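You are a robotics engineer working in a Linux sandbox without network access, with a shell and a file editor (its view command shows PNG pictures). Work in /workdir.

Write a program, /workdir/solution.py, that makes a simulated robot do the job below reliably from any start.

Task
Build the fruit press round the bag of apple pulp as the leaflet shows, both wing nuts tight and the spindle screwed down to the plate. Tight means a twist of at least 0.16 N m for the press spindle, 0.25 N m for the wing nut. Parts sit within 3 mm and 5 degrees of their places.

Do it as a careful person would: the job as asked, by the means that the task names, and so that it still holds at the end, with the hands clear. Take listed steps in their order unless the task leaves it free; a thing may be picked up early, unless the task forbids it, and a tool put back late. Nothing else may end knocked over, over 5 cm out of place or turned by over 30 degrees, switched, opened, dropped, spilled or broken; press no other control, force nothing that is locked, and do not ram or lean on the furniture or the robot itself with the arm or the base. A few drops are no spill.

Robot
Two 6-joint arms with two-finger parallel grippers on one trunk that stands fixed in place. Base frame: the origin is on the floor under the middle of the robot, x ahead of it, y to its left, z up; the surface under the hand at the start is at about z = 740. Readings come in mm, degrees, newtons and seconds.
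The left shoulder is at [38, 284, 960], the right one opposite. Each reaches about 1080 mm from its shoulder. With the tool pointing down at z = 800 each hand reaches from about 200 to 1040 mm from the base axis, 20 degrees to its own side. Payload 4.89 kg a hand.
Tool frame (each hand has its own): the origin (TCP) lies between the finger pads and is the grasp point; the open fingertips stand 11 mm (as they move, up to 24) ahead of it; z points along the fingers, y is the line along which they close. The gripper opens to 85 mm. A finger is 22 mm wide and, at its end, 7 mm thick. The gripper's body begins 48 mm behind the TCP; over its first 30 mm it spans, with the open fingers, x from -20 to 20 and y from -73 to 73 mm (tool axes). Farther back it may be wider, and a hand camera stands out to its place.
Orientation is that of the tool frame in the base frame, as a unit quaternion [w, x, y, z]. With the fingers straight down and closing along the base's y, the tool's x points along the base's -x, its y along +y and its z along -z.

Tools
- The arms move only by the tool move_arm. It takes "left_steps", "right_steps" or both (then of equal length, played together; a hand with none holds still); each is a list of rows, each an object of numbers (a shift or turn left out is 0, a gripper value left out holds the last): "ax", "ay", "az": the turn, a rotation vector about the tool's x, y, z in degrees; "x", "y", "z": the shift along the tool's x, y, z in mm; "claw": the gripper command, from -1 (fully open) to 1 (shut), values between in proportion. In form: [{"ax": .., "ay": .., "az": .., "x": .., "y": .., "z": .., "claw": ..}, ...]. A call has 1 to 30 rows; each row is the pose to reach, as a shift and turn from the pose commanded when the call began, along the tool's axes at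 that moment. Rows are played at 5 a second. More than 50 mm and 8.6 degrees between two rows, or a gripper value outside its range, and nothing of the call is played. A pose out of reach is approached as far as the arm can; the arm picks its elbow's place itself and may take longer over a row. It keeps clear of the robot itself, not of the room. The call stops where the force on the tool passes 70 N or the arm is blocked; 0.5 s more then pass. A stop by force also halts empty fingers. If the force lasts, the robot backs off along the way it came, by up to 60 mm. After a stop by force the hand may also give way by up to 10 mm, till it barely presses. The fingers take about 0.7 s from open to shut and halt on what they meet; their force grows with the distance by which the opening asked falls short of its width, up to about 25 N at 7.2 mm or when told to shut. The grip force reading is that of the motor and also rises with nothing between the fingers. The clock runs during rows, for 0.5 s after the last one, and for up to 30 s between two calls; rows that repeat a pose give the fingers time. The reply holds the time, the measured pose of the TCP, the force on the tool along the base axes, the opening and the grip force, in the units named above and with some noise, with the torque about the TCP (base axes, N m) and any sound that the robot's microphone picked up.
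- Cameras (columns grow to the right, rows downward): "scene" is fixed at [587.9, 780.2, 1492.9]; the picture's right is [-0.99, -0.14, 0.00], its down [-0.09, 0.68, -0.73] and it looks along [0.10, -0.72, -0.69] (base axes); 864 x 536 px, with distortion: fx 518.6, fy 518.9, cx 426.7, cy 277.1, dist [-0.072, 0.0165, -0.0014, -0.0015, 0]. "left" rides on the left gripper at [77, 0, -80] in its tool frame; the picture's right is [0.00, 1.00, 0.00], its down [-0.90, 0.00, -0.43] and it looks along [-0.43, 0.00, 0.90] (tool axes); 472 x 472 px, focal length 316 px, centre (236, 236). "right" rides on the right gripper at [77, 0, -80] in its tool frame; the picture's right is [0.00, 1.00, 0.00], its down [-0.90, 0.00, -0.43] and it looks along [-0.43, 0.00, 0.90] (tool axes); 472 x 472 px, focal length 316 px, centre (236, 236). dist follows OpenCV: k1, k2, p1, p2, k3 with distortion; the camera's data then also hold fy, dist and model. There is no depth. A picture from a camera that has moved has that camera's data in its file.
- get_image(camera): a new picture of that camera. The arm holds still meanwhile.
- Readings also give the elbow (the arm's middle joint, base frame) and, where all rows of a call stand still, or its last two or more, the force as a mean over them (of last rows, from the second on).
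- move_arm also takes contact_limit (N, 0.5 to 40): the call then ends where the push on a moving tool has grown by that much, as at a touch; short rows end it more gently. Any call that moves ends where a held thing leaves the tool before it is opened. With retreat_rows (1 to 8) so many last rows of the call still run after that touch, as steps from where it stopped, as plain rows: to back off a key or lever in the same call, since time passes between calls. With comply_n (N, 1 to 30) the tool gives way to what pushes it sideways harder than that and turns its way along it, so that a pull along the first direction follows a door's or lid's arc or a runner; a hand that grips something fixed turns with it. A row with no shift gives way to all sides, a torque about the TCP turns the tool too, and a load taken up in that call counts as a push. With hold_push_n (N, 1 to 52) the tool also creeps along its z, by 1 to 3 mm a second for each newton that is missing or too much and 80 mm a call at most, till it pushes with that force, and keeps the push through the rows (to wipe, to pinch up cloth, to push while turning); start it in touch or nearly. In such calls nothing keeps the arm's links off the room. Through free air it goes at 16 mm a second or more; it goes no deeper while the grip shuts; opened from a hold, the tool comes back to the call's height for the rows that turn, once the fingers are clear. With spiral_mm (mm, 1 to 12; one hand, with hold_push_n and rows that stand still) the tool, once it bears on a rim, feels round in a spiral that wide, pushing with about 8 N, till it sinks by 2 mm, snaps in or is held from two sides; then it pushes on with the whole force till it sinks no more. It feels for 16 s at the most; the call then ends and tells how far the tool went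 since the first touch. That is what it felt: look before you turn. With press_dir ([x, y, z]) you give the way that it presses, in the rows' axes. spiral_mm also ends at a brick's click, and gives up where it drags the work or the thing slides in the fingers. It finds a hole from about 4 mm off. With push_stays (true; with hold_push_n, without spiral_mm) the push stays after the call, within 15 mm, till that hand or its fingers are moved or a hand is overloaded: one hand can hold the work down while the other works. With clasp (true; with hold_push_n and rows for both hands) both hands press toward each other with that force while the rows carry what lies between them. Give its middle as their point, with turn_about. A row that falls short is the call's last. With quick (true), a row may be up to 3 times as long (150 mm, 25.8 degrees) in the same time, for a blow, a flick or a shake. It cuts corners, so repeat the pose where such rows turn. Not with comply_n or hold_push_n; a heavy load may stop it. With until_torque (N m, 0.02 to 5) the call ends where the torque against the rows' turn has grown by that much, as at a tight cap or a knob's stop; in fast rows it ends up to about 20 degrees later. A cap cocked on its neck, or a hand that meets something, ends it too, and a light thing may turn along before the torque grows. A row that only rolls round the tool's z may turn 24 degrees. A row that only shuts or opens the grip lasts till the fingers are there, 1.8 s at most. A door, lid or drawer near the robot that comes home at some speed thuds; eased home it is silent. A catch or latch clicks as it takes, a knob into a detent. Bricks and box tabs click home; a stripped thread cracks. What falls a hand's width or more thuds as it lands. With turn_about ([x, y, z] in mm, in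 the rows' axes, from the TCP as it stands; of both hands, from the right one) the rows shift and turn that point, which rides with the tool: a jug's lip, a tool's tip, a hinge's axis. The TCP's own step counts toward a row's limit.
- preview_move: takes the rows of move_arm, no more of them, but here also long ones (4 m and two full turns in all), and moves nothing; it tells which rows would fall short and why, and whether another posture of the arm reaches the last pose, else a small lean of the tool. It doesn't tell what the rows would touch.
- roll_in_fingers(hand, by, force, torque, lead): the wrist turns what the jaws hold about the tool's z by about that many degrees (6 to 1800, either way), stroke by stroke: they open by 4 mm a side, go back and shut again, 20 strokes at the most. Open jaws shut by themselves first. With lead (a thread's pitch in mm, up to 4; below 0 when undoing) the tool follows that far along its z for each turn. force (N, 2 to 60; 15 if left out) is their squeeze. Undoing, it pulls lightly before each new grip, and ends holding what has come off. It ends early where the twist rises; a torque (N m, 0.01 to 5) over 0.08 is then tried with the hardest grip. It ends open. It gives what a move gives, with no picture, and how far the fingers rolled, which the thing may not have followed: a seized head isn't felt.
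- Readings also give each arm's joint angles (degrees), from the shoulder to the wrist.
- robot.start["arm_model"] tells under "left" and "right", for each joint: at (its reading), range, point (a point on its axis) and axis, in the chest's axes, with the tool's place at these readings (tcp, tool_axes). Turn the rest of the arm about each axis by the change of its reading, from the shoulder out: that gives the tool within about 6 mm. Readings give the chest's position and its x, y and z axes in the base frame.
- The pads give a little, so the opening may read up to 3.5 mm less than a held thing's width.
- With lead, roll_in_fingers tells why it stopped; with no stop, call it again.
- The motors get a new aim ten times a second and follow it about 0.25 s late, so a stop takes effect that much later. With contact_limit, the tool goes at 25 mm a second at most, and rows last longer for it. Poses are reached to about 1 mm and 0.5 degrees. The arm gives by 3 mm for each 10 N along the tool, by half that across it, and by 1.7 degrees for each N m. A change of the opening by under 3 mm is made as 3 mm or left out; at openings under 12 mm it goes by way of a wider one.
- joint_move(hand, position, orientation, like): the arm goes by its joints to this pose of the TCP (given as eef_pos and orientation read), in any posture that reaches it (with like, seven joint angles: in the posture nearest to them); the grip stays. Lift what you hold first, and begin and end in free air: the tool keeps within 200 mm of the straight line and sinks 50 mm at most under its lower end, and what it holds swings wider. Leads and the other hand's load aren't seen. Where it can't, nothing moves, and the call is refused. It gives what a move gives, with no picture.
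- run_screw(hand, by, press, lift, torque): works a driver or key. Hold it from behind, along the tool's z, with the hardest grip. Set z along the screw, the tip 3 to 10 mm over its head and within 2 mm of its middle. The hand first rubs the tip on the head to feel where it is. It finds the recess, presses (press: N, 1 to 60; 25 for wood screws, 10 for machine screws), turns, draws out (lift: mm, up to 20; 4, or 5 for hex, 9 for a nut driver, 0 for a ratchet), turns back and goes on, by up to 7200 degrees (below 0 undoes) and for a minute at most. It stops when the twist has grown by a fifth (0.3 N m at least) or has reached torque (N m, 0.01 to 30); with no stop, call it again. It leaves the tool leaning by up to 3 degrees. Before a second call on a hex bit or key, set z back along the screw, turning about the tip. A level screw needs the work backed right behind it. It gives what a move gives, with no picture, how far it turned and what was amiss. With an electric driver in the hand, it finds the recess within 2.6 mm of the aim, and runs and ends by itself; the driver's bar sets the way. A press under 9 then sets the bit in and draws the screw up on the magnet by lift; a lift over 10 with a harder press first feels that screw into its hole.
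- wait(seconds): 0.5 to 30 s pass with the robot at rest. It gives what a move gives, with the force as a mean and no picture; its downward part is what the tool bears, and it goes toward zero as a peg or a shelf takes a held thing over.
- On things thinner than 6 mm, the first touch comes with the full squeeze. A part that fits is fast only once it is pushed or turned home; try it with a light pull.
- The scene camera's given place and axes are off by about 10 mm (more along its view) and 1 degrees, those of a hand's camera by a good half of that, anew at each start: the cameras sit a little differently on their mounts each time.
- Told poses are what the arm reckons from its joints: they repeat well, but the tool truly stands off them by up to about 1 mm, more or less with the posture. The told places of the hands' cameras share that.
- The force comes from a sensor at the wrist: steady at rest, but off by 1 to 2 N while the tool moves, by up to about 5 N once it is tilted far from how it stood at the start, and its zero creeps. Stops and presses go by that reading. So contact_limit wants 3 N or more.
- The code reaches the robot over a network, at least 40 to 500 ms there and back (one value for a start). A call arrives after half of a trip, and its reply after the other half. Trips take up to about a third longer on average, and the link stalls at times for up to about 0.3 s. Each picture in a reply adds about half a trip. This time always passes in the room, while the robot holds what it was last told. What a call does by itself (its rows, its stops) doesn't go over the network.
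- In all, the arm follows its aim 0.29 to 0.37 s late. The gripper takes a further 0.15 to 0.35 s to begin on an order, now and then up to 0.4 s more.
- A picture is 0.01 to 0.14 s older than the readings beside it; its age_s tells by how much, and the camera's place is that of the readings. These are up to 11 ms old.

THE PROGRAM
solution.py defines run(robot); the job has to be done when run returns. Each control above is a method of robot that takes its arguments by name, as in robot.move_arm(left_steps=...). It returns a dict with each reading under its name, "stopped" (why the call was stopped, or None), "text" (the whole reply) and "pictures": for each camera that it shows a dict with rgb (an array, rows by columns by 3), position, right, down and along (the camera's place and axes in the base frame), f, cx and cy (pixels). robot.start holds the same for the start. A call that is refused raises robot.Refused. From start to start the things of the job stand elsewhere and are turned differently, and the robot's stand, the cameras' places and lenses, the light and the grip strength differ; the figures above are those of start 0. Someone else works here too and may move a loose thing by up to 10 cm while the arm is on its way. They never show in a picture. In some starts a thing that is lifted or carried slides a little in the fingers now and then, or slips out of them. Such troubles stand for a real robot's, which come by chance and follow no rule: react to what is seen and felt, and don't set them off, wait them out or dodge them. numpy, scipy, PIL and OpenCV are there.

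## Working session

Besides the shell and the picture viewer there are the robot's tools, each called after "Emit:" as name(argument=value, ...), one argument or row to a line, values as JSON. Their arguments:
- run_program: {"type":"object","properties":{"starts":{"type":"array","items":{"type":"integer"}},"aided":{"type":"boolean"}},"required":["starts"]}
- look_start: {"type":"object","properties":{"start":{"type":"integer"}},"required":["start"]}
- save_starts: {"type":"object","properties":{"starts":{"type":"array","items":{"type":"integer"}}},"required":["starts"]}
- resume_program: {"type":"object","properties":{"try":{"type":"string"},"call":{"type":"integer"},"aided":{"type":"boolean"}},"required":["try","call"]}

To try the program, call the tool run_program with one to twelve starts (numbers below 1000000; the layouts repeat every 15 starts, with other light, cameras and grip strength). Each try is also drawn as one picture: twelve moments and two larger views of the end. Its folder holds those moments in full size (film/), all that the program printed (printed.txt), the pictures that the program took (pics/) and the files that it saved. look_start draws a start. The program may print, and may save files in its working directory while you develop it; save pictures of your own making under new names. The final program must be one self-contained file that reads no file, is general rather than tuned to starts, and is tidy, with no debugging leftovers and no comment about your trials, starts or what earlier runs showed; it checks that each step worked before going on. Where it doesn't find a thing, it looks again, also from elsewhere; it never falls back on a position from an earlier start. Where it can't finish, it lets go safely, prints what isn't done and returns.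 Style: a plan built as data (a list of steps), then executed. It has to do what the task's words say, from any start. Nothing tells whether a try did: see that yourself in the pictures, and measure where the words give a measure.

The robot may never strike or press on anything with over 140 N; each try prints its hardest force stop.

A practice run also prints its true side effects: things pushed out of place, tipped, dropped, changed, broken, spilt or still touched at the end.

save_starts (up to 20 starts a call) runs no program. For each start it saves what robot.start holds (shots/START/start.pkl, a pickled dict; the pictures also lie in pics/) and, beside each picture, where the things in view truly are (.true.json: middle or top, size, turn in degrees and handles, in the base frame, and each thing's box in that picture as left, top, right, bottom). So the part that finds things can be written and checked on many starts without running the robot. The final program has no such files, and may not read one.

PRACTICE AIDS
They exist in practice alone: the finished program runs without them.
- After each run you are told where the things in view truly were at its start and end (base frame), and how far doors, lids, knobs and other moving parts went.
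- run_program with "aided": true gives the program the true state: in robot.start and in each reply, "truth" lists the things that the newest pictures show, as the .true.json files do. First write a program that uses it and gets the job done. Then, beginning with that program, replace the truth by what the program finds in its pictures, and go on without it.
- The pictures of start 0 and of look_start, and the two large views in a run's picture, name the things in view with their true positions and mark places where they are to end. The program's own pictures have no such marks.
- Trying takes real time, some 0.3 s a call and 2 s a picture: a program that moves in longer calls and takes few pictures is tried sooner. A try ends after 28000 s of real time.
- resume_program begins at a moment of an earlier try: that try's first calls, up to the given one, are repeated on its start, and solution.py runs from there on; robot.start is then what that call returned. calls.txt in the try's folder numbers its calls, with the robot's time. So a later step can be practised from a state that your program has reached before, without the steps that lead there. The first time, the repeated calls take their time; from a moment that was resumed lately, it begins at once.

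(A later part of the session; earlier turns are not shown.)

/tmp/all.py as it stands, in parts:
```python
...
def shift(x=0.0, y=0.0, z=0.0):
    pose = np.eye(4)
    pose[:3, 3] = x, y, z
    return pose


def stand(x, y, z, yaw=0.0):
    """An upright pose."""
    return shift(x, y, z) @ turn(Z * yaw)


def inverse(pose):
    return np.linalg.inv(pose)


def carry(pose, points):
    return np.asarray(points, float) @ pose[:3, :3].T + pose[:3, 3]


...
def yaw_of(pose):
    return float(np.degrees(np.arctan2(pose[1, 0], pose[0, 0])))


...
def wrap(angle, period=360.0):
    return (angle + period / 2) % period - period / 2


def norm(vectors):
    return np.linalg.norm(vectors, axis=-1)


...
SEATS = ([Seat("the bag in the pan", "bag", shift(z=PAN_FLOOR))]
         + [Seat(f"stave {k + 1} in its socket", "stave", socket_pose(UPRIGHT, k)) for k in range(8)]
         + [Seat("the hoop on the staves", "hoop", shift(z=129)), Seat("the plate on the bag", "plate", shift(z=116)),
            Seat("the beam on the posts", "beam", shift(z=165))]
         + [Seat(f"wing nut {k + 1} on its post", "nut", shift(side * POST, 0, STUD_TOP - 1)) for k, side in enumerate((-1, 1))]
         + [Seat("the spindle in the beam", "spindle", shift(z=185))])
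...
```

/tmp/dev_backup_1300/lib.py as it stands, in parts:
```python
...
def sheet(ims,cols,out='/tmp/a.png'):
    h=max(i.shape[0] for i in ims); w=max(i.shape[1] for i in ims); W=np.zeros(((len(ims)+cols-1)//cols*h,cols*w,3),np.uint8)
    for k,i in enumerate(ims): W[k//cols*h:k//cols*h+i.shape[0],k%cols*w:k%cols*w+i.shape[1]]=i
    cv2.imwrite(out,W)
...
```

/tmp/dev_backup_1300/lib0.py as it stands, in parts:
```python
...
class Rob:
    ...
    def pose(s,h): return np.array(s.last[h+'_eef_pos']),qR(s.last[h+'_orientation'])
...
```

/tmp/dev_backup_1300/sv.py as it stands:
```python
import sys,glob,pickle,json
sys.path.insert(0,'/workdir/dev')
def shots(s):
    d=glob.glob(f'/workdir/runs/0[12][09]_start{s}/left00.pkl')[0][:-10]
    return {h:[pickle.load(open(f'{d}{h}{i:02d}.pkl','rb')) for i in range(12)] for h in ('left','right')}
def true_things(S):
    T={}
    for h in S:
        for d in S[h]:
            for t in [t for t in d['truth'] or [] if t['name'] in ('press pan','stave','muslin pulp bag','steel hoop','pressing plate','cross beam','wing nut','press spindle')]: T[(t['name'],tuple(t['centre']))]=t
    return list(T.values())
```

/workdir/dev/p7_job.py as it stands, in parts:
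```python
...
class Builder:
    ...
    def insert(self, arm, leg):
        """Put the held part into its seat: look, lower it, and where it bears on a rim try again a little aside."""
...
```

Emit:
run_program(
  starts=[52,53,54,55,56,57,58,59,60,61,62,63],
)

```text
start 52: the program ran to its end; ended at 1592 s after 842 calls; force stops 0; side effects: none; picture: runs/031_start52/film.png
truly, at the start (base frame, mm): press pan middle [910.0, 67.0, 834.0], turned 106.0 degrees; stave middle [646.0, 264.0, 786.0], turned -140.0 degrees; stave middle [689.0, 80.0, 786.0], turned -77.0 degrees; stave middle [817.0, 250.0, 786.0], turned -65.0 degrees; stave middle [738.0, 54.0, 786.0], turned -110.0 degrees; stave middle [640.0, 186.0, 786.0], turned 131.0 degrees; stave middle [845.0, 434.0, 786.0], turned -64.0 degrees; stave middle [728.0, 164.0, 786.0], turned -93.0 degrees; stave middle [801.0, 345.0, 786.0], turned 150.0 degrees; muslin pulp bag middle [827.0, -189.0, 778.0], turned 9.0 degrees; steel hoop middle [964.0, 319.0, 748.0], turned -2.0 degrees; pressing plate middle [1026.0, -265.0, 762.0], turned 150.0 degrees; cross beam middle [679.0, -328.0, 751.0], turned -94.0 degrees; wing nut middle [748.0, -67.0, 750.0], turned -115.0 degrees; wing nut middle [952.0, -145.0, 750.0], turned -46.0 degrees; press spindle middle [869.0, -341.0, 794.0], turned -74.0 degrees
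truly, at the end (base frame, mm): press pan middle [817.0, 123.0, 834.0], turned 97.0 degrees; stave middle [793.0, 71.0, 836.0], turned 165.0 degrees; stave middle [780.0, 167.0, 836.0], turned -150.0 degrees; stave middle [821.0, 172.0, 836.0], turned 165.0 degrees; stave middle [761.0, 95.0, 836.0], turned 120.0 degrees; stave middle [756.0, 135.0, 836.0], turned 75.0 degrees; stave middle [833.0, 76.0, 836.0], turned 30.0 degrees; steel hoop middle [806.0, 121.0, 877.0], turned -113.0 degrees; pressing plate middle [808.0, 122.0, 878.0], turned 172.0 degrees; cross beam middle [807.0, 122.0, 916.0], turned 97.0 degrees; wing nut middle [820.0, 22.0, 931.0], turned -134.0 degrees; wing nut middle [794.0, 221.0, 931.0], turned -129.0 degrees; press spindle middle [807.0, 122.0, 949.0], turned 68.0 degrees
Trouble at 'put the beam on the posts': the beam is not where it should be
The press is built.

start 53: the program ran to its end; ended at 1338 s after 748 calls; force stops 0; side effects: none; picture: runs/031_start53/film.png
truly, at the start (base frame, mm): press pan middle [839.0, -27.0, 834.0], turned 91.0 degrees; stave middle [922.0, 190.0, 786.0], turned 108.0 degrees; stave middle [737.0, 431.0, 786.0], turned -173.0 degrees; stave middle [709.0, 93.0, 786.0], turned 92.0 degrees; stave middle [645.0, 197.0, 786.0], turned -107.0 degrees; stave middle [683.0, 11.0, 786.0], turned -68.0 degrees; stave middle [858.0, 156.0, 786.0], turned 129.0 degrees; stave middle [693.0, 405.0, 786.0], turned 93.0 degrees; stave middle [811.0, -223.0, 786.0], turned -55.0 degrees; muslin pulp bag middle [787.0, -318.0, 778.0], turned 3.0 degrees; steel hoop middle [942.0, 294.0, 748.0], turned 83.0 degrees; pressing plate middle [942.0, -226.0, 762.0], turned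 -51.0 degrees; cross beam middle [660.0, -379.0, 751.0], turned -81.0 degrees; wing nut middle [770.0, -477.0, 750.0], turned -106.0 degrees; wing nut middle [1043.0, -425.0, 750.0], turned 171.0 degrees; press spindle middle [912.0, -427.0, 794.0], turned -104.0 degrees
truly, at the end (base frame, mm): press pan middle [757.0, -11.0, 834.0], turned 91.0 degrees; stave middle [768.0, -60.0, 836.0], turned 23.0 degrees; stave middle [795.0, 10.0, 836.0], turned 113.0 degrees; stave middle [766.0, 38.0, 836.0], turned -22.0 degrees; stave middle [727.0, -60.0, 836.0], turned 158.0 degrees; stave middle [698.0, 8.0, 836.0], turned -112.0 degrees; stave middle [796.0, -31.0, 836.0], turned -112.0 degrees; stave middle [698.0, -32.0, 836.0], turned 113.0 degrees; muslin pulp bag middle [747.0, -11.0, 823.0], turned 91.0 degrees; steel hoop middle [746.0, -11.0, 877.0], turned 115.0 degrees; pressing plate middle [747.0, -10.0, 878.0], turned -37.0 degrees; cross beam middle [748.0, -10.0, 916.0], turned -89.0 degrees; wing nut middle [748.0, -111.0, 931.0], turned -99.0 degrees; wing nut middle [745.0, 89.0, 931.0], turned 94.0 degrees; press spindle middle [748.0, -10.0, 949.0], turned -69.0 degrees
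The press is built.

start 54: the program ran to its end; ended at 1466 s after 767 calls; force stops 0; side effects: none; picture: runs/031_start54/film.png
truly, at the start (base frame, mm): press pan middle [877.0, 238.0, 834.0], turned -178.0 degrees; stave middle [874.0, 681.0, 786.0], turned -34.0 degrees; stave middle [818.0, 585.0, 786.0], turned -111.0 degrees; stave middle [764.0, 270.0, 745.0], turned -115.0 degrees; stave middle [826.0, 670.0, 786.0], turned -165.0 degrees; stave middle [752.0, 714.0, 786.0], turned 49.0 degrees; stave middle [671.0, 330.0, 745.0], turned -31.0 degrees; stave middle [654.0, 733.0, 786.0], turned 91.0 degrees; stave middle [691.0, 728.0, 786.0], turned -58.0 degrees; muslin pulp bag middle [768.0, 25.0, 778.0], turned 19.0 degrees; steel hoop middle [926.0, 439.0, 748.0], turned -172.0 degrees; pressing plate middle [916.0, 20.0, 762.0], turned -90.0 degrees; cross beam middle [751.0, -250.0, 751.0], turned -42.0 degrees; wing nut middle [644.0, -35.0, 750.0], turned 23.0 degrees; wing nut middle [881.0, -193.0, 750.0], turned -91.0 degrees; press spindle middle [951.0, -103.0, 794.0], turned -74.0 degrees
truly, at the end (base frame, mm): press pan middle [803.0, 258.0, 834.0], turned -179.0 degrees; stave middle [785.0, 199.0, 836.0], turned 159.0 degrees; stave middle [755.0, 226.0, 836.0], turned 114.0 degrees; stave middle [852.0, 269.0, 836.0], turned -66.0 degrees; stave middle [754.0, 267.0, 836.0], turned -111.0 degrees; stave middle [782.0, 296.0, 836.0], turned 24.0 degrees; stave middle [823.0, 298.0, 836.0], turned 159.0 degrees; muslin pulp bag middle [804.0, 249.0, 823.0], turned 2.0 degrees; steel hoop middle [804.0, 249.0, 877.0], turned 69.0 degrees; pressing plate middle [805.0, 248.0, 878.0], turned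 -89.0 degrees; cross beam middle [804.0, 248.0, 916.0], turned 1.0 degrees; wing nut middle [903.0, 250.0, 931.0], turned 59.0 degrees; wing nut middle [703.0, 245.0, 931.0], turned -86.0 degrees; press spindle middle [804.0, 248.0, 949.0], turned 19.0 degrees; stave rack middle [731.0, 483.0, 751.0], turned -95.0 degrees; short divider middle [680.0, -814.0, 766.0], turned -90.0 degrees
The press is built.

start 55: the program ran to its end; ended at 1560 s after 748 calls; force stops 0; side effects: none; picture: runs/031_start55/film.png
truly, at the start (base frame, mm): press pan middle [918.0, 164.0, 834.0], turned 109.0 degrees; stave middle [737.0, 277.0, 786.0], turned -11.0 degrees; stave middle [694.0, 470.0, 786.0], turned 166.0 degrees; stave middle [692.0, 334.0, 786.0], turned -16.0 degrees; stave middle [736.0, 214.0, 786.0], turned 119.0 degrees; stave middle [799.0, 591.0, 786.0], turned 149.0 degrees; stave middle [680.0, 395.0, 786.0], turned 80.0 degrees; stave middle [892.0, 445.0, 745.0], turned 99.0 degrees; stave middle [873.0, 336.0, 786.0], turned -135.0 degrees; muslin pulp bag middle [909.0, -72.0, 778.0], turned 10.0 degrees; steel hoop middle [940.0, 540.0, 748.0], turned 140.0 degrees; pressing plate middle [716.0, 62.0, 762.0], turned -83.0 degrees; cross beam middle [788.0, -172.0, 751.0], turned -90.0 degrees; wing nut middle [983.0, -197.0, 750.0], turned -114.0 degrees; wing nut middle [717.0, -62.0, 750.0], turned 81.0 degrees; press spindle middle [871.0, -267.0, 794.0], turned -116.0 degrees
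truly, at the end (base frame, mm): press pan middle [836.0, 196.0, 834.0], turned 109.0 degrees; stave middle [861.0, 153.0, 836.0], turned 41.0 degrees; stave middle [787.0, 157.0, 836.0], turned 132.0 degrees; stave middle [773.0, 195.0, 836.0], turned -94.0 degrees; stave middle [879.0, 189.0, 836.0], turned -94.0 degrees; stave middle [823.0, 140.0, 836.0], turned -4.0 degrees; stave middle [829.0, 245.0, 836.0], turned 177.0 degrees; muslin pulp bag middle [826.0, 192.0, 823.0], turned 108.0 degrees; steel hoop middle [826.0, 192.0, 877.0], turned 23.0 degrees; pressing plate middle [825.0, 192.0, 878.0], turned -93.0 degrees; cross beam middle [826.0, 193.0, 916.0], turned 109.0 degrees; wing nut middle [793.0, 287.0, 931.0], turned -86.0 degrees; wing nut middle [859.0, 98.0, 931.0], turned 76.0 degrees; press spindle middle [826.0, 193.0, 949.0], turned 26.0 degrees; stave rack middle [780.0, 430.0, 751.0], turned -90.0 degrees
The press is built.

start 56: the program ran to its end; ended at 1373 s after 703 calls; force stops 0; side effects: none; picture: runs/031_start56/film.png
truly, at the start (base frame, mm): press pan middle [799.0, 128.0, 834.0], turned 80.0 degrees; stave middle [872.0, 375.0, 786.0], turned -112.0 degrees; stave middle [644.0, 397.0, 786.0], turned -107.0 degrees; stave middle [778.0, 622.0, 786.0], turned 39.0 degrees; stave middle [836.0, 544.0, 786.0], turned 39.0 degrees; stave middle [914.0, 327.0, 786.0], turned -132.0 degrees; stave middle [670.0, 621.0, 786.0], turned -151.0 degrees; stave middle [859.0, 292.0, 786.0], turned -143.0 degrees; stave middle [648.0, 126.0, 786.0], turned 50.0 degrees; muslin pulp bag middle [796.0, -120.0, 778.0], turned 5.0 degrees; steel hoop middle [1066.0, 403.0, 748.0], turned 101.0 degrees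; pressing plate middle [975.0, -91.0, 762.0], turned -114.0 degrees; cross beam middle [670.0, -200.0, 751.0], turned -77.0 degrees; wing nut middle [968.0, -348.0, 750.0], turned 94.0 degrees; wing nut middle [894.0, -302.0, 750.0], turned 150.0 degrees; press spindle middle [1030.0, -226.0, 794.0], turned -103.0 degrees
truly, at the end (base frame, mm): press pan middle [800.0, 129.0, 834.0], turned 79.0 degrees; stave middle [841.0, 141.0, 836.0], turned -78.0 degrees; stave middle [738.0, 120.0, 836.0], turned 102.0 degrees; stave middle [819.0, 175.0, 836.0], turned 147.0 degrees; stave middle [745.0, 160.0, 836.0], turned 57.0 degrees; stave middle [779.0, 182.0, 836.0], turned 12.0 degrees; muslin pulp bag middle [789.0, 131.0, 823.0], turned -102.0 degrees; steel hoop middle [790.0, 131.0, 877.0], turned -15.0 degrees; pressing plate middle [789.0, 131.0, 878.0], turned -82.0 degrees; cross beam middle [789.0, 131.0, 916.0], turned 79.0 degrees; wing nut middle [808.0, 229.0, 931.0], turned 57.0 degrees; wing nut middle [771.0, 32.0, 931.0], turned 107.0 degrees; press spindle middle [789.0, 131.0, 949.0], turned 38.0 degrees; stave rack middle [730.0, 430.0, 751.0], turned -90.0 degrees
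The press is built.

start 57: the program ran to its end; ended at 1469 s after 800 calls; force stops 0; side effects: none; picture: runs/031_start57/film.png
truly, at the start (base frame, mm): press pan middle [907.0, 105.0, 834.0], turned -3.0 degrees; stave middle [660.0, 221.0, 786.0], turned 43.0 degrees; stave middle [724.0, 626.0, 786.0], turned 19.0 degrees; stave middle [671.0, 117.0, 786.0], turned -70.0 degrees; stave middle [926.0, 275.0, 786.0], turned 125.0 degrees; stave middle [637.0, 361.0, 786.0], turned 123.0 degrees; stave middle [800.0, 274.0, 786.0], turned -168.0 degrees; stave middle [750.0, 217.0, 786.0], turned 40.0 degrees; stave middle [682.0, 280.0, 786.0], turned -120.0 degrees; muslin pulp bag middle [840.0, -79.0, 778.0], turned 0.0 degrees; steel hoop middle [973.0, 533.0, 748.0], turned -22.0 degrees; pressing plate middle [764.0, -235.0, 762.0], turned 108.0 degrees; cross beam middle [645.0, -232.0, 751.0], turned 96.0 degrees; wing nut middle [1030.0, -166.0, 750.0], turned -153.0 degrees; wing nut middle [739.0, -91.0, 750.0], turned -107.0 degrees; press spindle middle [901.0, -211.0, 794.0], turned -64.0 degrees
truly, at the end (base frame, mm): press pan middle [806.0, 114.0, 834.0], turned 34.0 degrees; stave middle [748.0, 112.0, 836.0], turned -78.0 degrees; stave middle [811.0, 71.0, 836.0], turned 11.0 degrees; stave middle [844.0, 94.0, 836.0], turned 57.0 degrees; stave middle [771.0, 78.0, 836.0], turned 146.0 degrees; muslin pulp bag middle [799.0, 123.0, 823.0], turned -146.0 degrees; steel hoop middle [800.0, 122.0, 877.0], turned -4.0 degrees; pressing plate middle [799.0, 123.0, 878.0], turned -11.0 degrees; cross beam middle [800.0, 122.0, 916.0], turned 34.0 degrees; wing nut middle [882.0, 179.0, 931.0], turned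 -99.0 degrees; wing nut middle [717.0, 67.0, 931.0], turned -52.0 degrees; press spindle middle [800.0, 122.0, 949.0], turned 75.0 degrees; stave rack middle [730.0, 430.0, 751.0], turned -90.0 degrees
Trouble at 'bring the pan within reach': the press is not where it was
Trouble at 'put wing nut 1 on its post': the nut is not where it should be
The press is built.

start 58: the program ran to its end; ended at 1619 s after 729 calls; force stops 0; side effects: none; picture: runs/031_start58/film.png
truly, at the start (base frame, mm): press pan middle [815.0, -24.0, 834.0], turned -89.0 degrees; stave middle [830.0, 140.0, 786.0], turned -117.0 degrees; stave middle [919.0, 125.0, 786.0], turned -102.0 degrees; stave middle [682.0, -4.0, 786.0], turned -5.0 degrees; stave middle [645.0, -70.0, 786.0], turned -135.0 degrees; stave middle [620.0, 228.0, 786.0], turned 70.0 degrees; stave middle [633.0, 391.0, 786.0], turned 124.0 degrees; stave middle [629.0, 17.0, 786.0], turned 59.0 degrees; stave middle [671.0, 78.0, 786.0], turned 7.0 degrees; muslin pulp bag middle [777.0, -249.0, 778.0], turned 6.0 degrees; steel hoop middle [884.0, 279.0, 748.0], turned 180.0 degrees; pressing plate middle [918.0, -262.0, 762.0], turned 5.0 degrees; cross beam middle [666.0, -379.0, 751.0], turned -91.0 degrees; wing nut middle [799.0, -363.0, 750.0], turned -33.0 degrees; wing nut middle [759.0, -435.0, 750.0], turned 161.0 degrees; press spindle middle [892.0, -387.0, 794.0], turned -81.0 degrees
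truly, at the end (base frame, mm): press pan middle [763.0, 39.0, 834.0], turned -75.0 degrees; stave middle [742.0, 83.0, 836.0], turned 38.0 degrees; stave middle [780.0, 93.0, 836.0], turned 172.0 degrees; stave middle [721.0, 48.0, 836.0], turned -98.0 degrees; stave middle [826.0, 34.0, 836.0], turned -97.0 degrees; stave middle [815.0, 73.0, 836.0], turned -52.0 degrees; muslin pulp bag middle [774.0, 42.0, 823.0], turned 106.0 degrees; steel hoop middle [774.0, 41.0, 877.0], turned 180.0 degrees; pressing plate middle [774.0, 40.0, 878.0], turned 36.0 degrees; cross beam middle [774.0, 41.0, 916.0], turned -75.0 degrees; wing nut middle [748.0, 138.0, 931.0], turned -105.0 degrees; wing nut middle [799.0, -55.0, 931.0], turned -75.0 degrees; press spindle middle [774.0, 41.0, 949.0], turned 95.0 degrees
The press is built.

start 59: the program ran to its end; ended at 1799 s after 979 calls; force stops 0; side effects: none; picture: runs/031_start59/film.png
truly, at the start (base frame, mm): press pan middle [890.0, 124.0, 834.0], turned -83.0 degrees; stave middle [788.0, 422.0, 794.0], turned 101.0 degrees; stave middle [642.0, 249.0, 786.0], turned 138.0 degrees; stave middle [647.0, 173.0, 786.0], turned 170.0 degrees; stave middle [629.0, 454.0, 786.0], turned -145.0 degrees; stave middle [902.0, 539.0, 786.0], turned 114.0 degrees; stave middle [695.0, 359.0, 786.0], turned 43.0 degrees; stave middle [733.0, 10.0, 786.0], turned 91.0 degrees; stave middle [692.0, 590.0, 786.0], turned -45.0 degrees; muslin pulp bag middle [805.0, -85.0, 778.0], turned 0.0 degrees; steel hoop middle [937.0, 393.0, 748.0], turned 99.0 degrees; pressing plate middle [1030.0, -158.0, 762.0], turned -62.0 degrees; cross beam middle [678.0, -189.0, 751.0], turned -101.0 degrees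; wing nut middle [804.0, -220.0, 750.0], turned 178.0 degrees; wing nut middle [837.0, -275.0, 750.0], turned 53.0 degrees; press spindle middle [918.0, -212.0, 794.0], turned -91.0 degrees
truly, at the end (base frame, mm): press pan middle [818.0, 167.0, 834.0], turned -83.0 degrees; stave middle [803.0, 214.0, 836.0], turned 29.0 degrees; stave middle [855.0, 122.0, 836.0], turned -151.0 degrees; stave middle [778.0, 182.0, 836.0], turned -105.0 degrees; stave middle [782.0, 142.0, 836.0], turned -60.0 degrees; stave middle [843.0, 219.0, 836.0], turned -16.0 degrees; stave middle [880.0, 154.0, 836.0], turned 74.0 degrees; stave middle [815.0, 117.0, 836.0], turned 164.0 degrees; muslin pulp bag middle [828.0, 167.0, 823.0], turned 97.0 degrees; steel hoop middle [828.0, 168.0, 877.0], turned -44.0 degrees; pressing plate middle [830.0, 167.0, 878.0], turned -23.0 degrees; cross beam middle [829.0, 167.0, 916.0], turned -83.0 degrees; wing nut middle [817.0, 267.0, 931.0], turned -111.0 degrees; wing nut middle [841.0, 69.0, 931.0], turned 75.0 degrees; press spindle middle [829.0, 167.0, 949.0], turned 25.0 degrees
Trouble at 'put the beam on the posts': the beam is not where it should be
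Trouble at 'put the spindle in the beam': the press is not where it was
The press is built.

start 60: the program ran to its end; ended at 1664 s after 741 calls; force stops 0; side effects: none; picture: runs/031_start60/film.png
truly, at the start (base frame, mm): press pan middle [783.0, 2.0, 834.0], turned -178.0 degrees; stave middle [831.0, 481.0, 786.0], turned 10.0 degrees; stave middle [647.0, 142.0, 786.0], turned -74.0 degrees; stave middle [641.0, 382.0, 786.0], turned 175.0 degrees; stave middle [751.0, 185.0, 786.0], turned -105.0 degrees; stave middle [635.0, 237.0, 786.0], turned 90.0 degrees; stave middle [709.0, 173.0, 786.0], turned 84.0 degrees; stave middle [694.0, 128.0, 786.0], turned 7.0 degrees; stave middle [915.0, 207.0, 786.0], turned 39.0 degrees; muslin pulp bag middle [807.0, -190.0, 778.0], turned 6.0 degrees; steel hoop middle [879.0, 360.0, 748.0], turned -180.0 degrees; pressing plate middle [1007.0, -170.0, 762.0], turned -87.0 degrees; cross beam middle [673.0, -303.0, 751.0], turned 106.0 degrees; wing nut middle [920.0, -219.0, 750.0], turned -73.0 degrees; wing nut middle [942.0, -5.0, 750.0], turned 121.0 degrees; press spindle middle [921.0, -323.0, 794.0], turned -105.0 degrees
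truly, at the end (base frame, mm): press pan middle [716.0, -7.0, 834.0], turned -176.0 degrees; stave middle [667.0, -1.0, 836.0], turned -108.0 degrees; stave middle [700.0, -67.0, 836.0], turned 162.0 degrees; stave middle [693.0, 30.0, 836.0], turned -153.0 degrees; stave middle [767.0, -34.0, 836.0], turned 72.0 degrees; stave middle [764.0, 6.0, 836.0], turned -63.0 degrees; stave middle [740.0, -64.0, 836.0], turned 27.0 degrees; stave middle [669.0, -40.0, 836.0], turned -63.0 degrees; stave middle [733.0, 33.0, 836.0], turned -18.0 degrees; muslin pulp bag middle [717.0, -16.0, 823.0], turned 3.0 degrees; steel hoop middle [717.0, -17.0, 877.0], turned -173.0 degrees; pressing plate middle [716.0, -18.0, 878.0], turned -65.0 degrees; cross beam middle [717.0, -16.0, 916.0], turned 4.0 degrees; wing nut middle [816.0, -10.0, 931.0], turned -53.0 degrees; wing nut middle [617.0, -24.0, 931.0], turned -145.0 degrees; press spindle middle [717.0, -16.0, 949.0], turned -68.0 degrees
The press is built.

start 61: the program ran to its end; ended at 2235 s after 1123 calls; force stops 0; side effects: none; picture: runs/031_start61/film.png
truly, at the start (base frame, mm): press pan middle [849.0, 59.0, 834.0], turned -60.0 degrees; stave middle [820.0, 321.0, 786.0], turned -35.0 degrees; stave middle [831.0, 251.0, 745.0], turned -100.0 degrees; stave middle [640.0, 340.0, 786.0], turned 24.0 degrees; stave middle [776.0, 466.0, 786.0], turned 17.0 degrees; stave middle [680.0, 181.0, 786.0], turned -115.0 degrees; stave middle [948.0, 280.0, 786.0], turned 140.0 degrees; stave middle [714.0, 495.0, 786.0], turned -151.0 degrees; stave middle [833.0, 370.0, 786.0], turned 35.0 degrees; muslin pulp bag middle [781.0, -185.0, 778.0], turned -9.0 degrees; steel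 hoop middle [977.0, 418.0, 748.0], turned -39.0 degrees; pressing plate middle [958.0, -160.0, 762.0], turned -80.0 degrees; cross beam middle [648.0, -142.0, 751.0], turned 77.0 degrees; wing nut middle [732.0, -391.0, 750.0], turned 5.0 degrees; wing nut middle [914.0, -293.0, 750.0], turned 81.0 degrees; press spindle middle [985.0, -351.0, 794.0], turned -79.0 degrees
truly, at the end (base frame, mm): press pan middle [767.0, 60.0, 834.0], turned -61.0 degrees; stave middle [817.0, 32.0, 836.0], turned -128.0 degrees; stave middle [769.0, 118.0, 836.0], turned 7.0 degrees; stave middle [724.0, 59.0, 836.0], turned -83.0 degrees; stave middle [734.0, 98.0, 836.0], turned -128.0 degrees; stave middle [809.0, 107.0, 836.0], turned -38.0 degrees; muslin pulp bag middle [777.0, 66.0, 823.0], turned 120.0 degrees; steel hoop middle [776.0, 66.0, 877.0], turned 171.0 degrees; pressing plate middle [778.0, 65.0, 878.0], turned -52.0 degrees; cross beam middle [776.0, 66.0, 916.0], turned 119.0 degrees; wing nut middle [727.0, 152.0, 931.0], turned -129.0 degrees; wing nut middle [825.0, -22.0, 931.0], turned 103.0 degrees; press spindle middle [776.0, 66.0, 949.0], turned 7.0 degrees
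Trouble at 'bring the pan within reach': the press is not where it was
Trouble at 'put the beam on the posts': the beam has left the fingers
Trouble at 'put wing nut 1 on its post': the nut is not where it should be
Trouble at 'put wing nut 1 on its post': the nut has left the fingers
Trouble at 'put wing nut 2 on its post': no nut is to be had
Trouble at 'put wing nut 2 on its post': the fingers did not get their hold
The press is built.

start 62: the program ran to its end; ended at 1459 s after 763 calls; force stops 0; side effects: none; picture: runs/031_start62/film.png
truly, at the start (base frame, mm): press pan middle [866.0, 133.0, 834.0], turned -27.0 degrees; stave middle [810.0, 460.0, 750.0], turned -114.0 degrees; stave middle [636.0, 37.0, 786.0], turned -46.0 degrees; stave middle [903.0, 309.0, 786.0], turned -101.0 degrees; stave middle [970.0, 307.0, 786.0], turned 146.0 degrees; stave middle [883.0, 457.0, 745.0], turned -116.0 degrees; stave middle [793.0, 355.0, 786.0], turned 49.0 degrees; stave middle [851.0, 392.0, 786.0], turned -138.0 degrees; stave middle [667.0, 125.0, 786.0], turned 165.0 degrees; muslin pulp bag middle [815.0, -96.0, 778.0], turned -2.0 degrees; steel hoop middle [993.0, 510.0, 748.0], turned 171.0 degrees; pressing plate middle [944.0, -83.0, 762.0], turned -89.0 degrees; cross beam middle [763.0, -336.0, 751.0], turned -145.0 degrees; wing nut middle [648.0, -143.0, 750.0], turned -123.0 degrees; wing nut middle [681.0, -65.0, 750.0], turned 28.0 degrees; press spindle middle [1048.0, -154.0, 794.0], turned -91.0 degrees
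truly, at the end (base frame, mm): press pan middle [783.0, 185.0, 834.0], turned -26.0 degrees; stave middle [784.0, 141.0, 836.0], turned 176.0 degrees; stave middle [735.0, 197.0, 836.0], turned 86.0 degrees; stave middle [791.0, 247.0, 836.0], turned 176.0 degrees; stave middle [748.0, 159.0, 836.0], turned -48.0 degrees; stave middle [753.0, 234.0, 836.0], turned -139.0 degrees; steel hoop middle [787.0, 193.0, 877.0], turned 129.0 degrees; pressing plate middle [788.0, 194.0, 878.0], turned -56.0 degrees; cross beam middle [787.0, 195.0, 916.0], turned 154.0 degrees; wing nut middle [877.0, 150.0, 931.0], turned -105.0 degrees; wing nut middle [697.0, 238.0, 931.0], turned 79.0 degrees; press spindle middle [787.0, 195.0, 949.0], turned 33.0 degrees; stave rack middle [708.0, 432.0, 751.0], turned -87.0 degrees
The press is built.

start 63: the program ran to its end; ended at 1523 s after 774 calls; force stops 0; side effects: none; picture: runs/031_start63/film.png
truly, at the start (base frame, mm): press pan middle [776.0, 102.0, 834.0], turned -64.0 degrees; stave middle [811.0, 328.0, 786.0], turned -58.0 degrees; stave middle [639.0, 372.0, 786.0], turned -24.0 degrees; stave middle [828.0, 516.0, 786.0], turned 4.0 degrees; stave middle [819.0, 390.0, 786.0], turned 118.0 degrees; stave middle [891.0, 298.0, 786.0], turned -19.0 degrees; stave middle [643.0, 449.0, 786.0], turned -170.0 degrees; stave middle [667.0, 532.0, 786.0], turned -79.0 degrees; stave middle [951.0, 121.0, 786.0], turned 90.0 degrees; muslin pulp bag middle [808.0, -137.0, 778.0], turned -12.0 degrees; steel hoop middle [944.0, 454.0, 748.0], turned -16.0 degrees; pressing plate middle [1018.0, -172.0, 762.0], turned 10.0 degrees; cross beam middle [819.0, -382.0, 751.0], turned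 -96.0 degrees; wing nut middle [752.0, -296.0, 750.0], turned -96.0 degrees; wing nut middle [645.0, -253.0, 750.0], turned 112.0 degrees; press spindle middle [1009.0, -288.0, 794.0], turned -105.0 degrees
truly, at the end (base frame, mm): press pan middle [770.0, 108.0, 834.0], turned -63.0 degrees; stave middle [776.0, 165.0, 836.0], turned -175.0 degrees; stave middle [727.0, 108.0, 836.0], turned -85.0 degrees; stave middle [820.0, 79.0, 836.0], turned -130.0 degrees; stave middle [746.0, 73.0, 836.0], turned 140.0 degrees; stave middle [784.0, 60.0, 836.0], turned -175.0 degrees; muslin pulp bag middle [781.0, 112.0, 823.0], turned 119.0 degrees; steel hoop middle [780.0, 112.0, 877.0], turned -168.0 degrees; pressing plate middle [780.0, 113.0, 878.0], turned 37.0 degrees; cross beam middle [780.0, 114.0, 916.0], turned 117.0 degrees; wing nut middle [826.0, 24.0, 931.0], turned -117.0 degrees; wing nut middle [734.0, 202.0, 931.0], turned 81.0 degrees; press spindle middle [780.0, 114.0, 949.0], turned 37.0 degrees; stave rack middle [730.0, 380.0, 751.0], turned -90.0 degrees
The press is built.
```

```bash
cd /workdir; cp solution.py /tmp/solution_031.py; md5sum solution.py; ls runs/031_start52 runs/031_start52/film; head -c 1500 runs/031_start52/calls.txt; echo; tail -n 25 runs/031_start52/calls.txt | cut -c1-260; cat dev/ends.py
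```

```text
33ae9dbfe851f9d201279788d2754012  solution.py
runs/031_start52:
calls.txt
film
film.png
pics
printed.txt
solution.py

runs/031_start52/film:
00_0s.png
01_34s.png
02_109s.png
03_158s.png
04_240s.png
05_388s.png
06_535s.png
07_822s.png
08_963s.png
09_1132s.png
10_1392s.png
11_1592s.png
1 2.6 s move_arm
2 6.2 s move_arm
3 6.3 s get_image
4 8.9 s move_arm
5 9.1 s get_image
6 11.7 s move_arm
7 11.8 s get_image
8 14.3 s move_arm
9 14.4 s get_image
10 17.2 s move_arm
11 17.3 s get_image
12 19.7 s move_arm
13 19.8 s get_image
14 22.4 s move_arm
15 22.5 s get_image
16 25.1 s move_arm
17 25.2 s get_image
18 28.6 s move_arm
19 28.7 s get_image
20 31.3 s move_arm
21 31.4 s get_image
22 34.0 s move_arm
23 34.1 s get_image
24 36.5 s move_arm
25 36.6 s get_image
26 41.9 s move_arm
27 44.2 s move_arm
28 44.3 s get_image
29 46.9 s move_arm
30 47.0 s get_image
31 49.6 s move_arm
32 49.7 s get_image
33 52.3 s move_arm
34 52.4 s get_image
35 55.2 s move_arm
36 55.2 s get_image
37 57.6 s move_arm
38 57.7 s get_image
39 60.4 s move_arm
40 60.4 s get_image
41 63.0 s move_arm
42 63.1 s get_image
43 66.5 s move_arm
44 66.6 s get_image
45 69.2 s move_arm
46 69.3 s get_image
47 71.9 s move_arm
48 72.0 s get_image
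49 74.4 s move_arm
50 74.5 s get_image
51 109.3 s move_arm
52 113.7 s move_arm
53 113.8 s get_image
54 115.0 s move_arm
55 117.5 s move_arm
56 119.1 s move_arm
57 120.4 s move_arm
58 123.9 s move_arm
59 124.0 s get_image
60 125.3 s move_arm
61 128.1 s move_arm
62 129.4 s move_arm
63 130.9 s move_arm
64 136.3 s move_arm
65 141.9 s move_arm
66 142.0 s get_image
67 143.2 s move_arm
68 144.3 s move_arm
69 146.9 s move_arm
70 148.4 s move_arm
71 149.7 s move_arm
72 154.1 s move_arm
73 154.2 s get_image
74 155.5 s move_arm
75 158.2 s move_arm
76 159.6 s move_arm
77 161.1 s move_
818 1558.4 s wait
819 1559.5 s wait
820 1560.6 s move_arm
821 1561.7 s wait
822 1562.8 s wait
823 1563.9 s move_arm
824 1565.0 s wait
825 1566.1 s wait
826 1567.2 s move_arm
827 1568.3 s wait
828 1569.4 s wait
829 1570.5 s move_arm
830 1571.6 s wait
831 1572.7 s wait
832 1573.7 s wait
833 1574.8 s wait
834 1575.9 s wait
835 1577.0 s wait
836 1578.7 s move_arm
837 1580.3 s move_arm
838 1580.3 s get_image
839 1585.7 s move_arm
840 1585.8 s get_image
841 1587.7 s move_arm
842 1591.9 s move_arm
"""offsets of the seated parts from their places, by the truth in the last aided looks: ends.py RUN..."""
import sys; sys.path.insert(0,'/workdir/dev'); from lib import *
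for run in sys.argv[1:]:
  for d in sorted(glob.glob(f'/workdir/runs/{run}_*')):
    fs=sorted(glob.glob(d+'/looks/*final.pkl'))
    if not fs: continue
    T=pickle.load(open(fs[-1],'rb'))['truth']
    if not T: continue
    pan=[true_pose(t)[1] for t in T if t['name']=='press pan'][0]; out=[]
    for t in T:
        k=NAMES.get(t['name'])
        if k in (None,'pan'): continue
        c=carry(inverse(pan),t['centre']); s=min((s for s in SEATS if s.kind==k),key=lambda s:norm(s.pose[:2,3]-c[:2]))
        out.append(f"{k[:2]} {norm(s.pose[:2,3]-c[:2]):.1f}"+(f"/{min(t['tilt'],180-t['tilt'])}" if t['tilt']%180 else '')+(f" y{wrap(t['yaw']-yaw_of(pan@s.pose),180):.0f}" if k in('bag','beam') else ''))
    print(d[-11:],' '.join(out))
```

View /workdir/runs/031_start61/film.png

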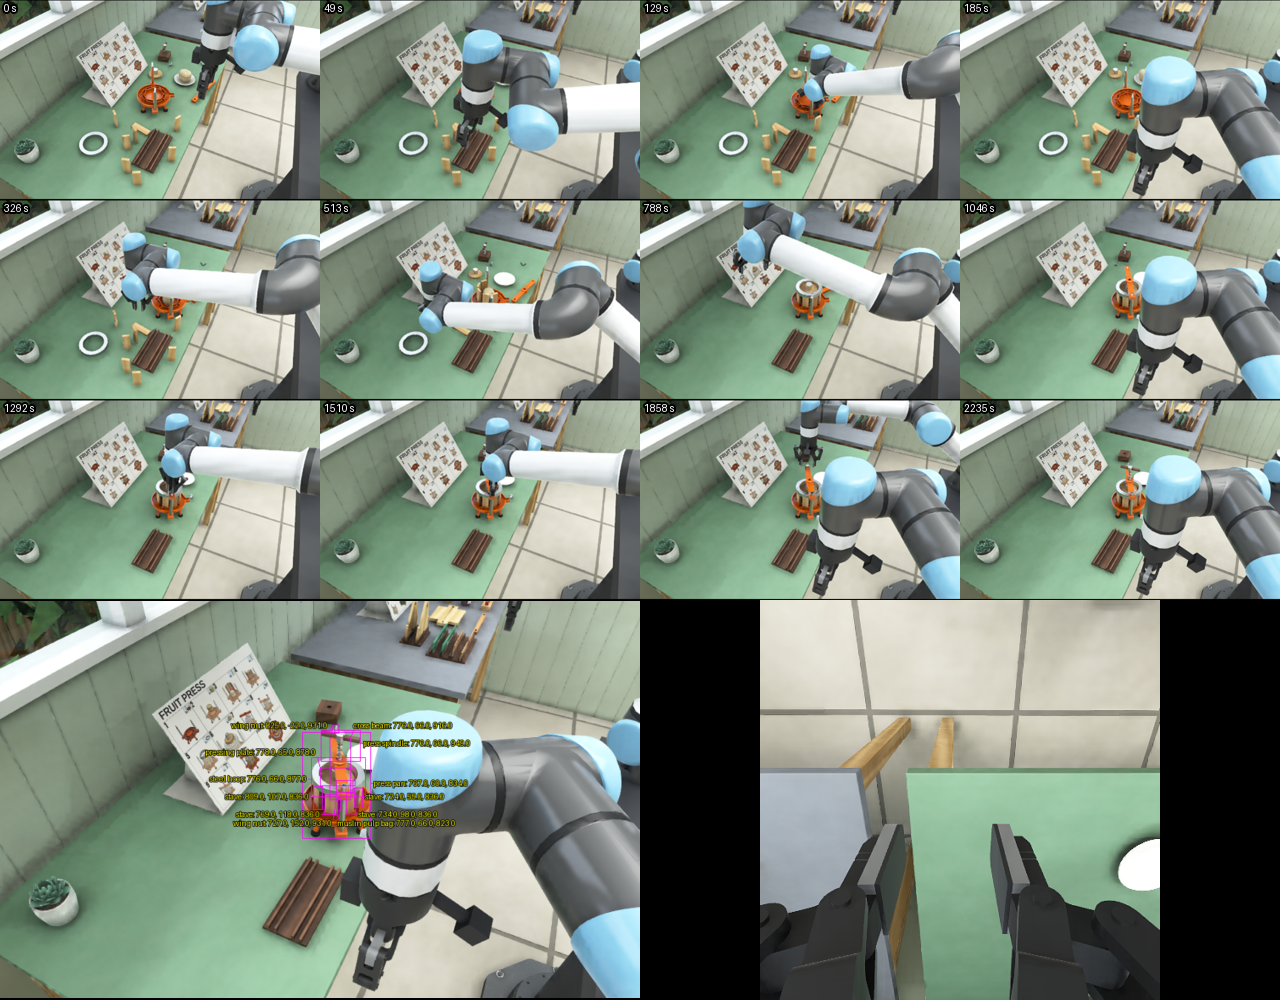

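```bash
cd /workdir/dev; cat > /tmp/e31.py <<'E'
import sys; sys.path.insert(0,'/workdir/dev')
from lib import *
D={
52:"pan 817 123 97;stave 793 71 165;stave 780 167 -150;stave 821 172 165;stave 761 95 120;stave 756 135 75;stave 833 76 30;hoop 806 121 0;plate 808 122 0;beam 807 122 97;nut 820 22 0;nut 794 221 0;spindle 807 122 0",
53:"pan 757 -11 91;stave 768 -60 23;stave 795 10 113;stave 766 38 -22;stave 727 -60 158;stave 698 8 -112;stave 796 -31 -112;stave 698 -32 113;bag 747 -11 91;hoop 746 -11 0;plate 747 -10 0;beam 748 -10 -89;nut 748 -111 0;nut 745 89 0;spindle 748 -10 0",
54:"pan 803 258 -179;stave 785 199 159;stave 755 226 114;stave 852 269 -66;stave 754 267 -111;stave 782 296 24;stave 823 298 159;bag 804 249 2;hoop 804 249 0;plate 805 248 0;beam 804 248 1;nut 903 250 0;nut 703 245 0;spindle 804 248 0",
55:"pan 836 196 109;stave 861 153 41;stave 787 157 132;stave 773 195 -94;stave 879 189 -94;stave 823 140 -4;stave 829 245 177;bag 826 192 108;hoop 826 192 0;plate 825 192 0;beam 826 193 109;nut 793 287 0;nut 859 98 0;spindle 826 193 0",
56:"pan 800 129 79;stave 841 141 -78;stave 738 120 102;stave 819 175 147;stave 745 160 57;stave 779 182 12;bag 789 131 -102;hoop 790 131 0;plate 789 131 0;beam 789 131 79;nut 808 229 0;nut 771 32 0;spindle 789 131 0",
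57:"pan 806 114 34;stave 748 112 -78;stave 811 71 11;stave 844 94 57;stave 771 78 146;bag 799 123 -146;hoop 800 122 0;plate 799 123 0;beam 800 122 34;nut 882 179 0;nut 717 67 0;spindle 800 122 0",
58:"pan 763 39 -75;stave 742 83 38;stave 780 93 172;stave 721 48 -98;stave 826 34 -97;stave 815 73 -52;bag 774 42 106;hoop 774 41 0;plate 774 40 0;beam 774 41 -75;nut 748 138 0;nut 799 -55 0;spindle 774 41 0",
59:"pan 818 167 -83;stave 803 214 29;stave 855 122 -151;stave 778 182 -105;stave 782 142 -60;stave 843 219 -16;stave 880 154 74;stave 815 117 164;bag 828 167 97;hoop 828 168 0;plate 830 167 0;beam 829 167 -83;nut 817 267 0;nut 841 69 0;spindle 829 167 0",
60:"pan 716 -7 -176;stave 667 -1 -108;stave 700 -67 162;stave 693 30 -153;stave 767 -34 72;stave 764 6 -63;stave 740 -64 27;stave 669 -40 -63;stave 733 33 -18;bag 717 -16 3;hoop 717 -17 0;plate 716 -18 0;beam 717 -16 4;nut 816 -10 0;nut 617 -24 0;spindle 717 -16 0",
61:"pan 767 60 -61;stave 817 32 -128;stave 769 118 7;stave 724 59 -83;stave 734 98 -128;stave 809 107 -38;bag 777 66 120;hoop 776 66 0;plate 778 65 0;beam 776 66 119;nut 727 152 0;nut 825 -22 0;spindle 776 66 0",
62:"pan 783 185 -26;stave 784 141 176;stave 735 197 86;stave 791 247 176;stave 748 159 -48;stave 753 234 -139;hoop 787 193 0;plate 788 194 0;beam 787 195 154;nut 877 150 0;nut 697 238 0;spindle 787 195 0",
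63:"pan 770 108 -63;stave 776 165 -175;stave 727 108 -85;stave 820 79 -130;stave 746 73 140;stave 784 60 -175;bag 781 112 119;hoop 780 112 0;plate 780 113 0;beam 780 114 117;nut 826 24 0;nut 734 202 0;spindle 780 114 0"}
ims=[]
for s,t in D.items():
    R=[(r.split()[0],*map(float,r.split()[1:])) for r in t.split(';')]; pan=stand(R[0][1],R[0][2],740,R[0][3])@shift(0,10.3,0); worst={}
    for k,x,y,yaw in R[1:]:
        c=carry(inverse(pan),[x,y,740]); seat=min((q for q in SEATS if q.kind==k),key=lambda q:norm(q.pose[:2,3]-c[:2]))
        e=(norm(seat.pose[:2,3]-c[:2]),abs(wrap(yaw-yaw_of(pan@seat.pose),180)) if k in('bag','beam','stave') else 0); worst[k]=np.maximum(worst.get(k,0),e)
    print(s,' '.join(f'{k} {e[0]:.1f}mm'+(f'/{e[1]:.0f}d' if k in('bag','beam','stave') else '') for k,e in worst.items()))
    f=sorted(glob.glob(f'/workdir/runs/031_start{s}/pics/*_[lr]*.png'),key=lambda n:int(os.path.basename(n).split('_')[0]))[-1]
    im=cv2.resize(cv2.imread(f),(390,390),interpolation=cv2.INTER_AREA); cv2.putText(im,str(s),(5,25),0,0.9,(0,0,255),2); ims.append(im)
sheet(ims,4)
E
python /tmp/e31.py
```

```text
52 stave 1.1mm/1d hoop 1.1mm plate 1.2mm beam 0.3mm/0d nut 1.0mm spindle 0.3mm
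53 stave 0.7mm/1d bag 0.3mm/0d hoop 0.7mm plate 1.2mm beam 1.8mm/0d nut 0.8mm spindle 1.8mm
54 stave 1.4mm/0d bag 1.5mm/1d hoop 1.5mm plate 1.8mm beam 0.9mm/0d nut 1.0mm spindle 0.9mm
55 stave 1.0mm/0d bag 0.7mm/1d hoop 0.7mm plate 1.4mm beam 0.4mm/0d nut 0.9mm spindle 0.4mm
56 stave 1.0mm/0d bag 0.9mm/1d hoop 0.1mm plate 0.9mm beam 0.9mm/0d nut 1.2mm spindle 0.9mm
57 stave 0.8mm/1d bag 1.3mm/0d hoop 0.6mm plate 1.3mm beam 0.6mm/0d nut 1.6mm spindle 0.6mm
58 stave 1.5mm/1d bag 1.1mm/1d hoop 1.2mm plate 2.0mm beam 1.2mm/0d nut 1.3mm spindle 1.2mm
59 stave 1.0mm/0d bag 1.3mm/0d hoop 0.3mm plate 2.2mm beam 1.5mm/0d nut 1.4mm spindle 1.5mm
60 stave 1.0mm/0d bag 1.3mm/1d hoop 0.4mm plate 1.0mm beam 1.3mm/0d nut 1.0mm spindle 1.3mm
61 stave 1.1mm/0d bag 1.4mm/1d hoop 1.0mm plate 2.0mm beam 1.0mm/0d nut 0.9mm spindle 1.0mm
62 stave 0.6mm/0d hoop 1.4mm plate 0.5mm beam 0.9mm/0d nut 0.9mm spindle 0.9mm
63 stave 1.4mm/1d bag 1.9mm/2d hoop 1.1mm plate 0.9mm beam 1.6mm/0d nut 1.5mm spindle 1.6mm
```

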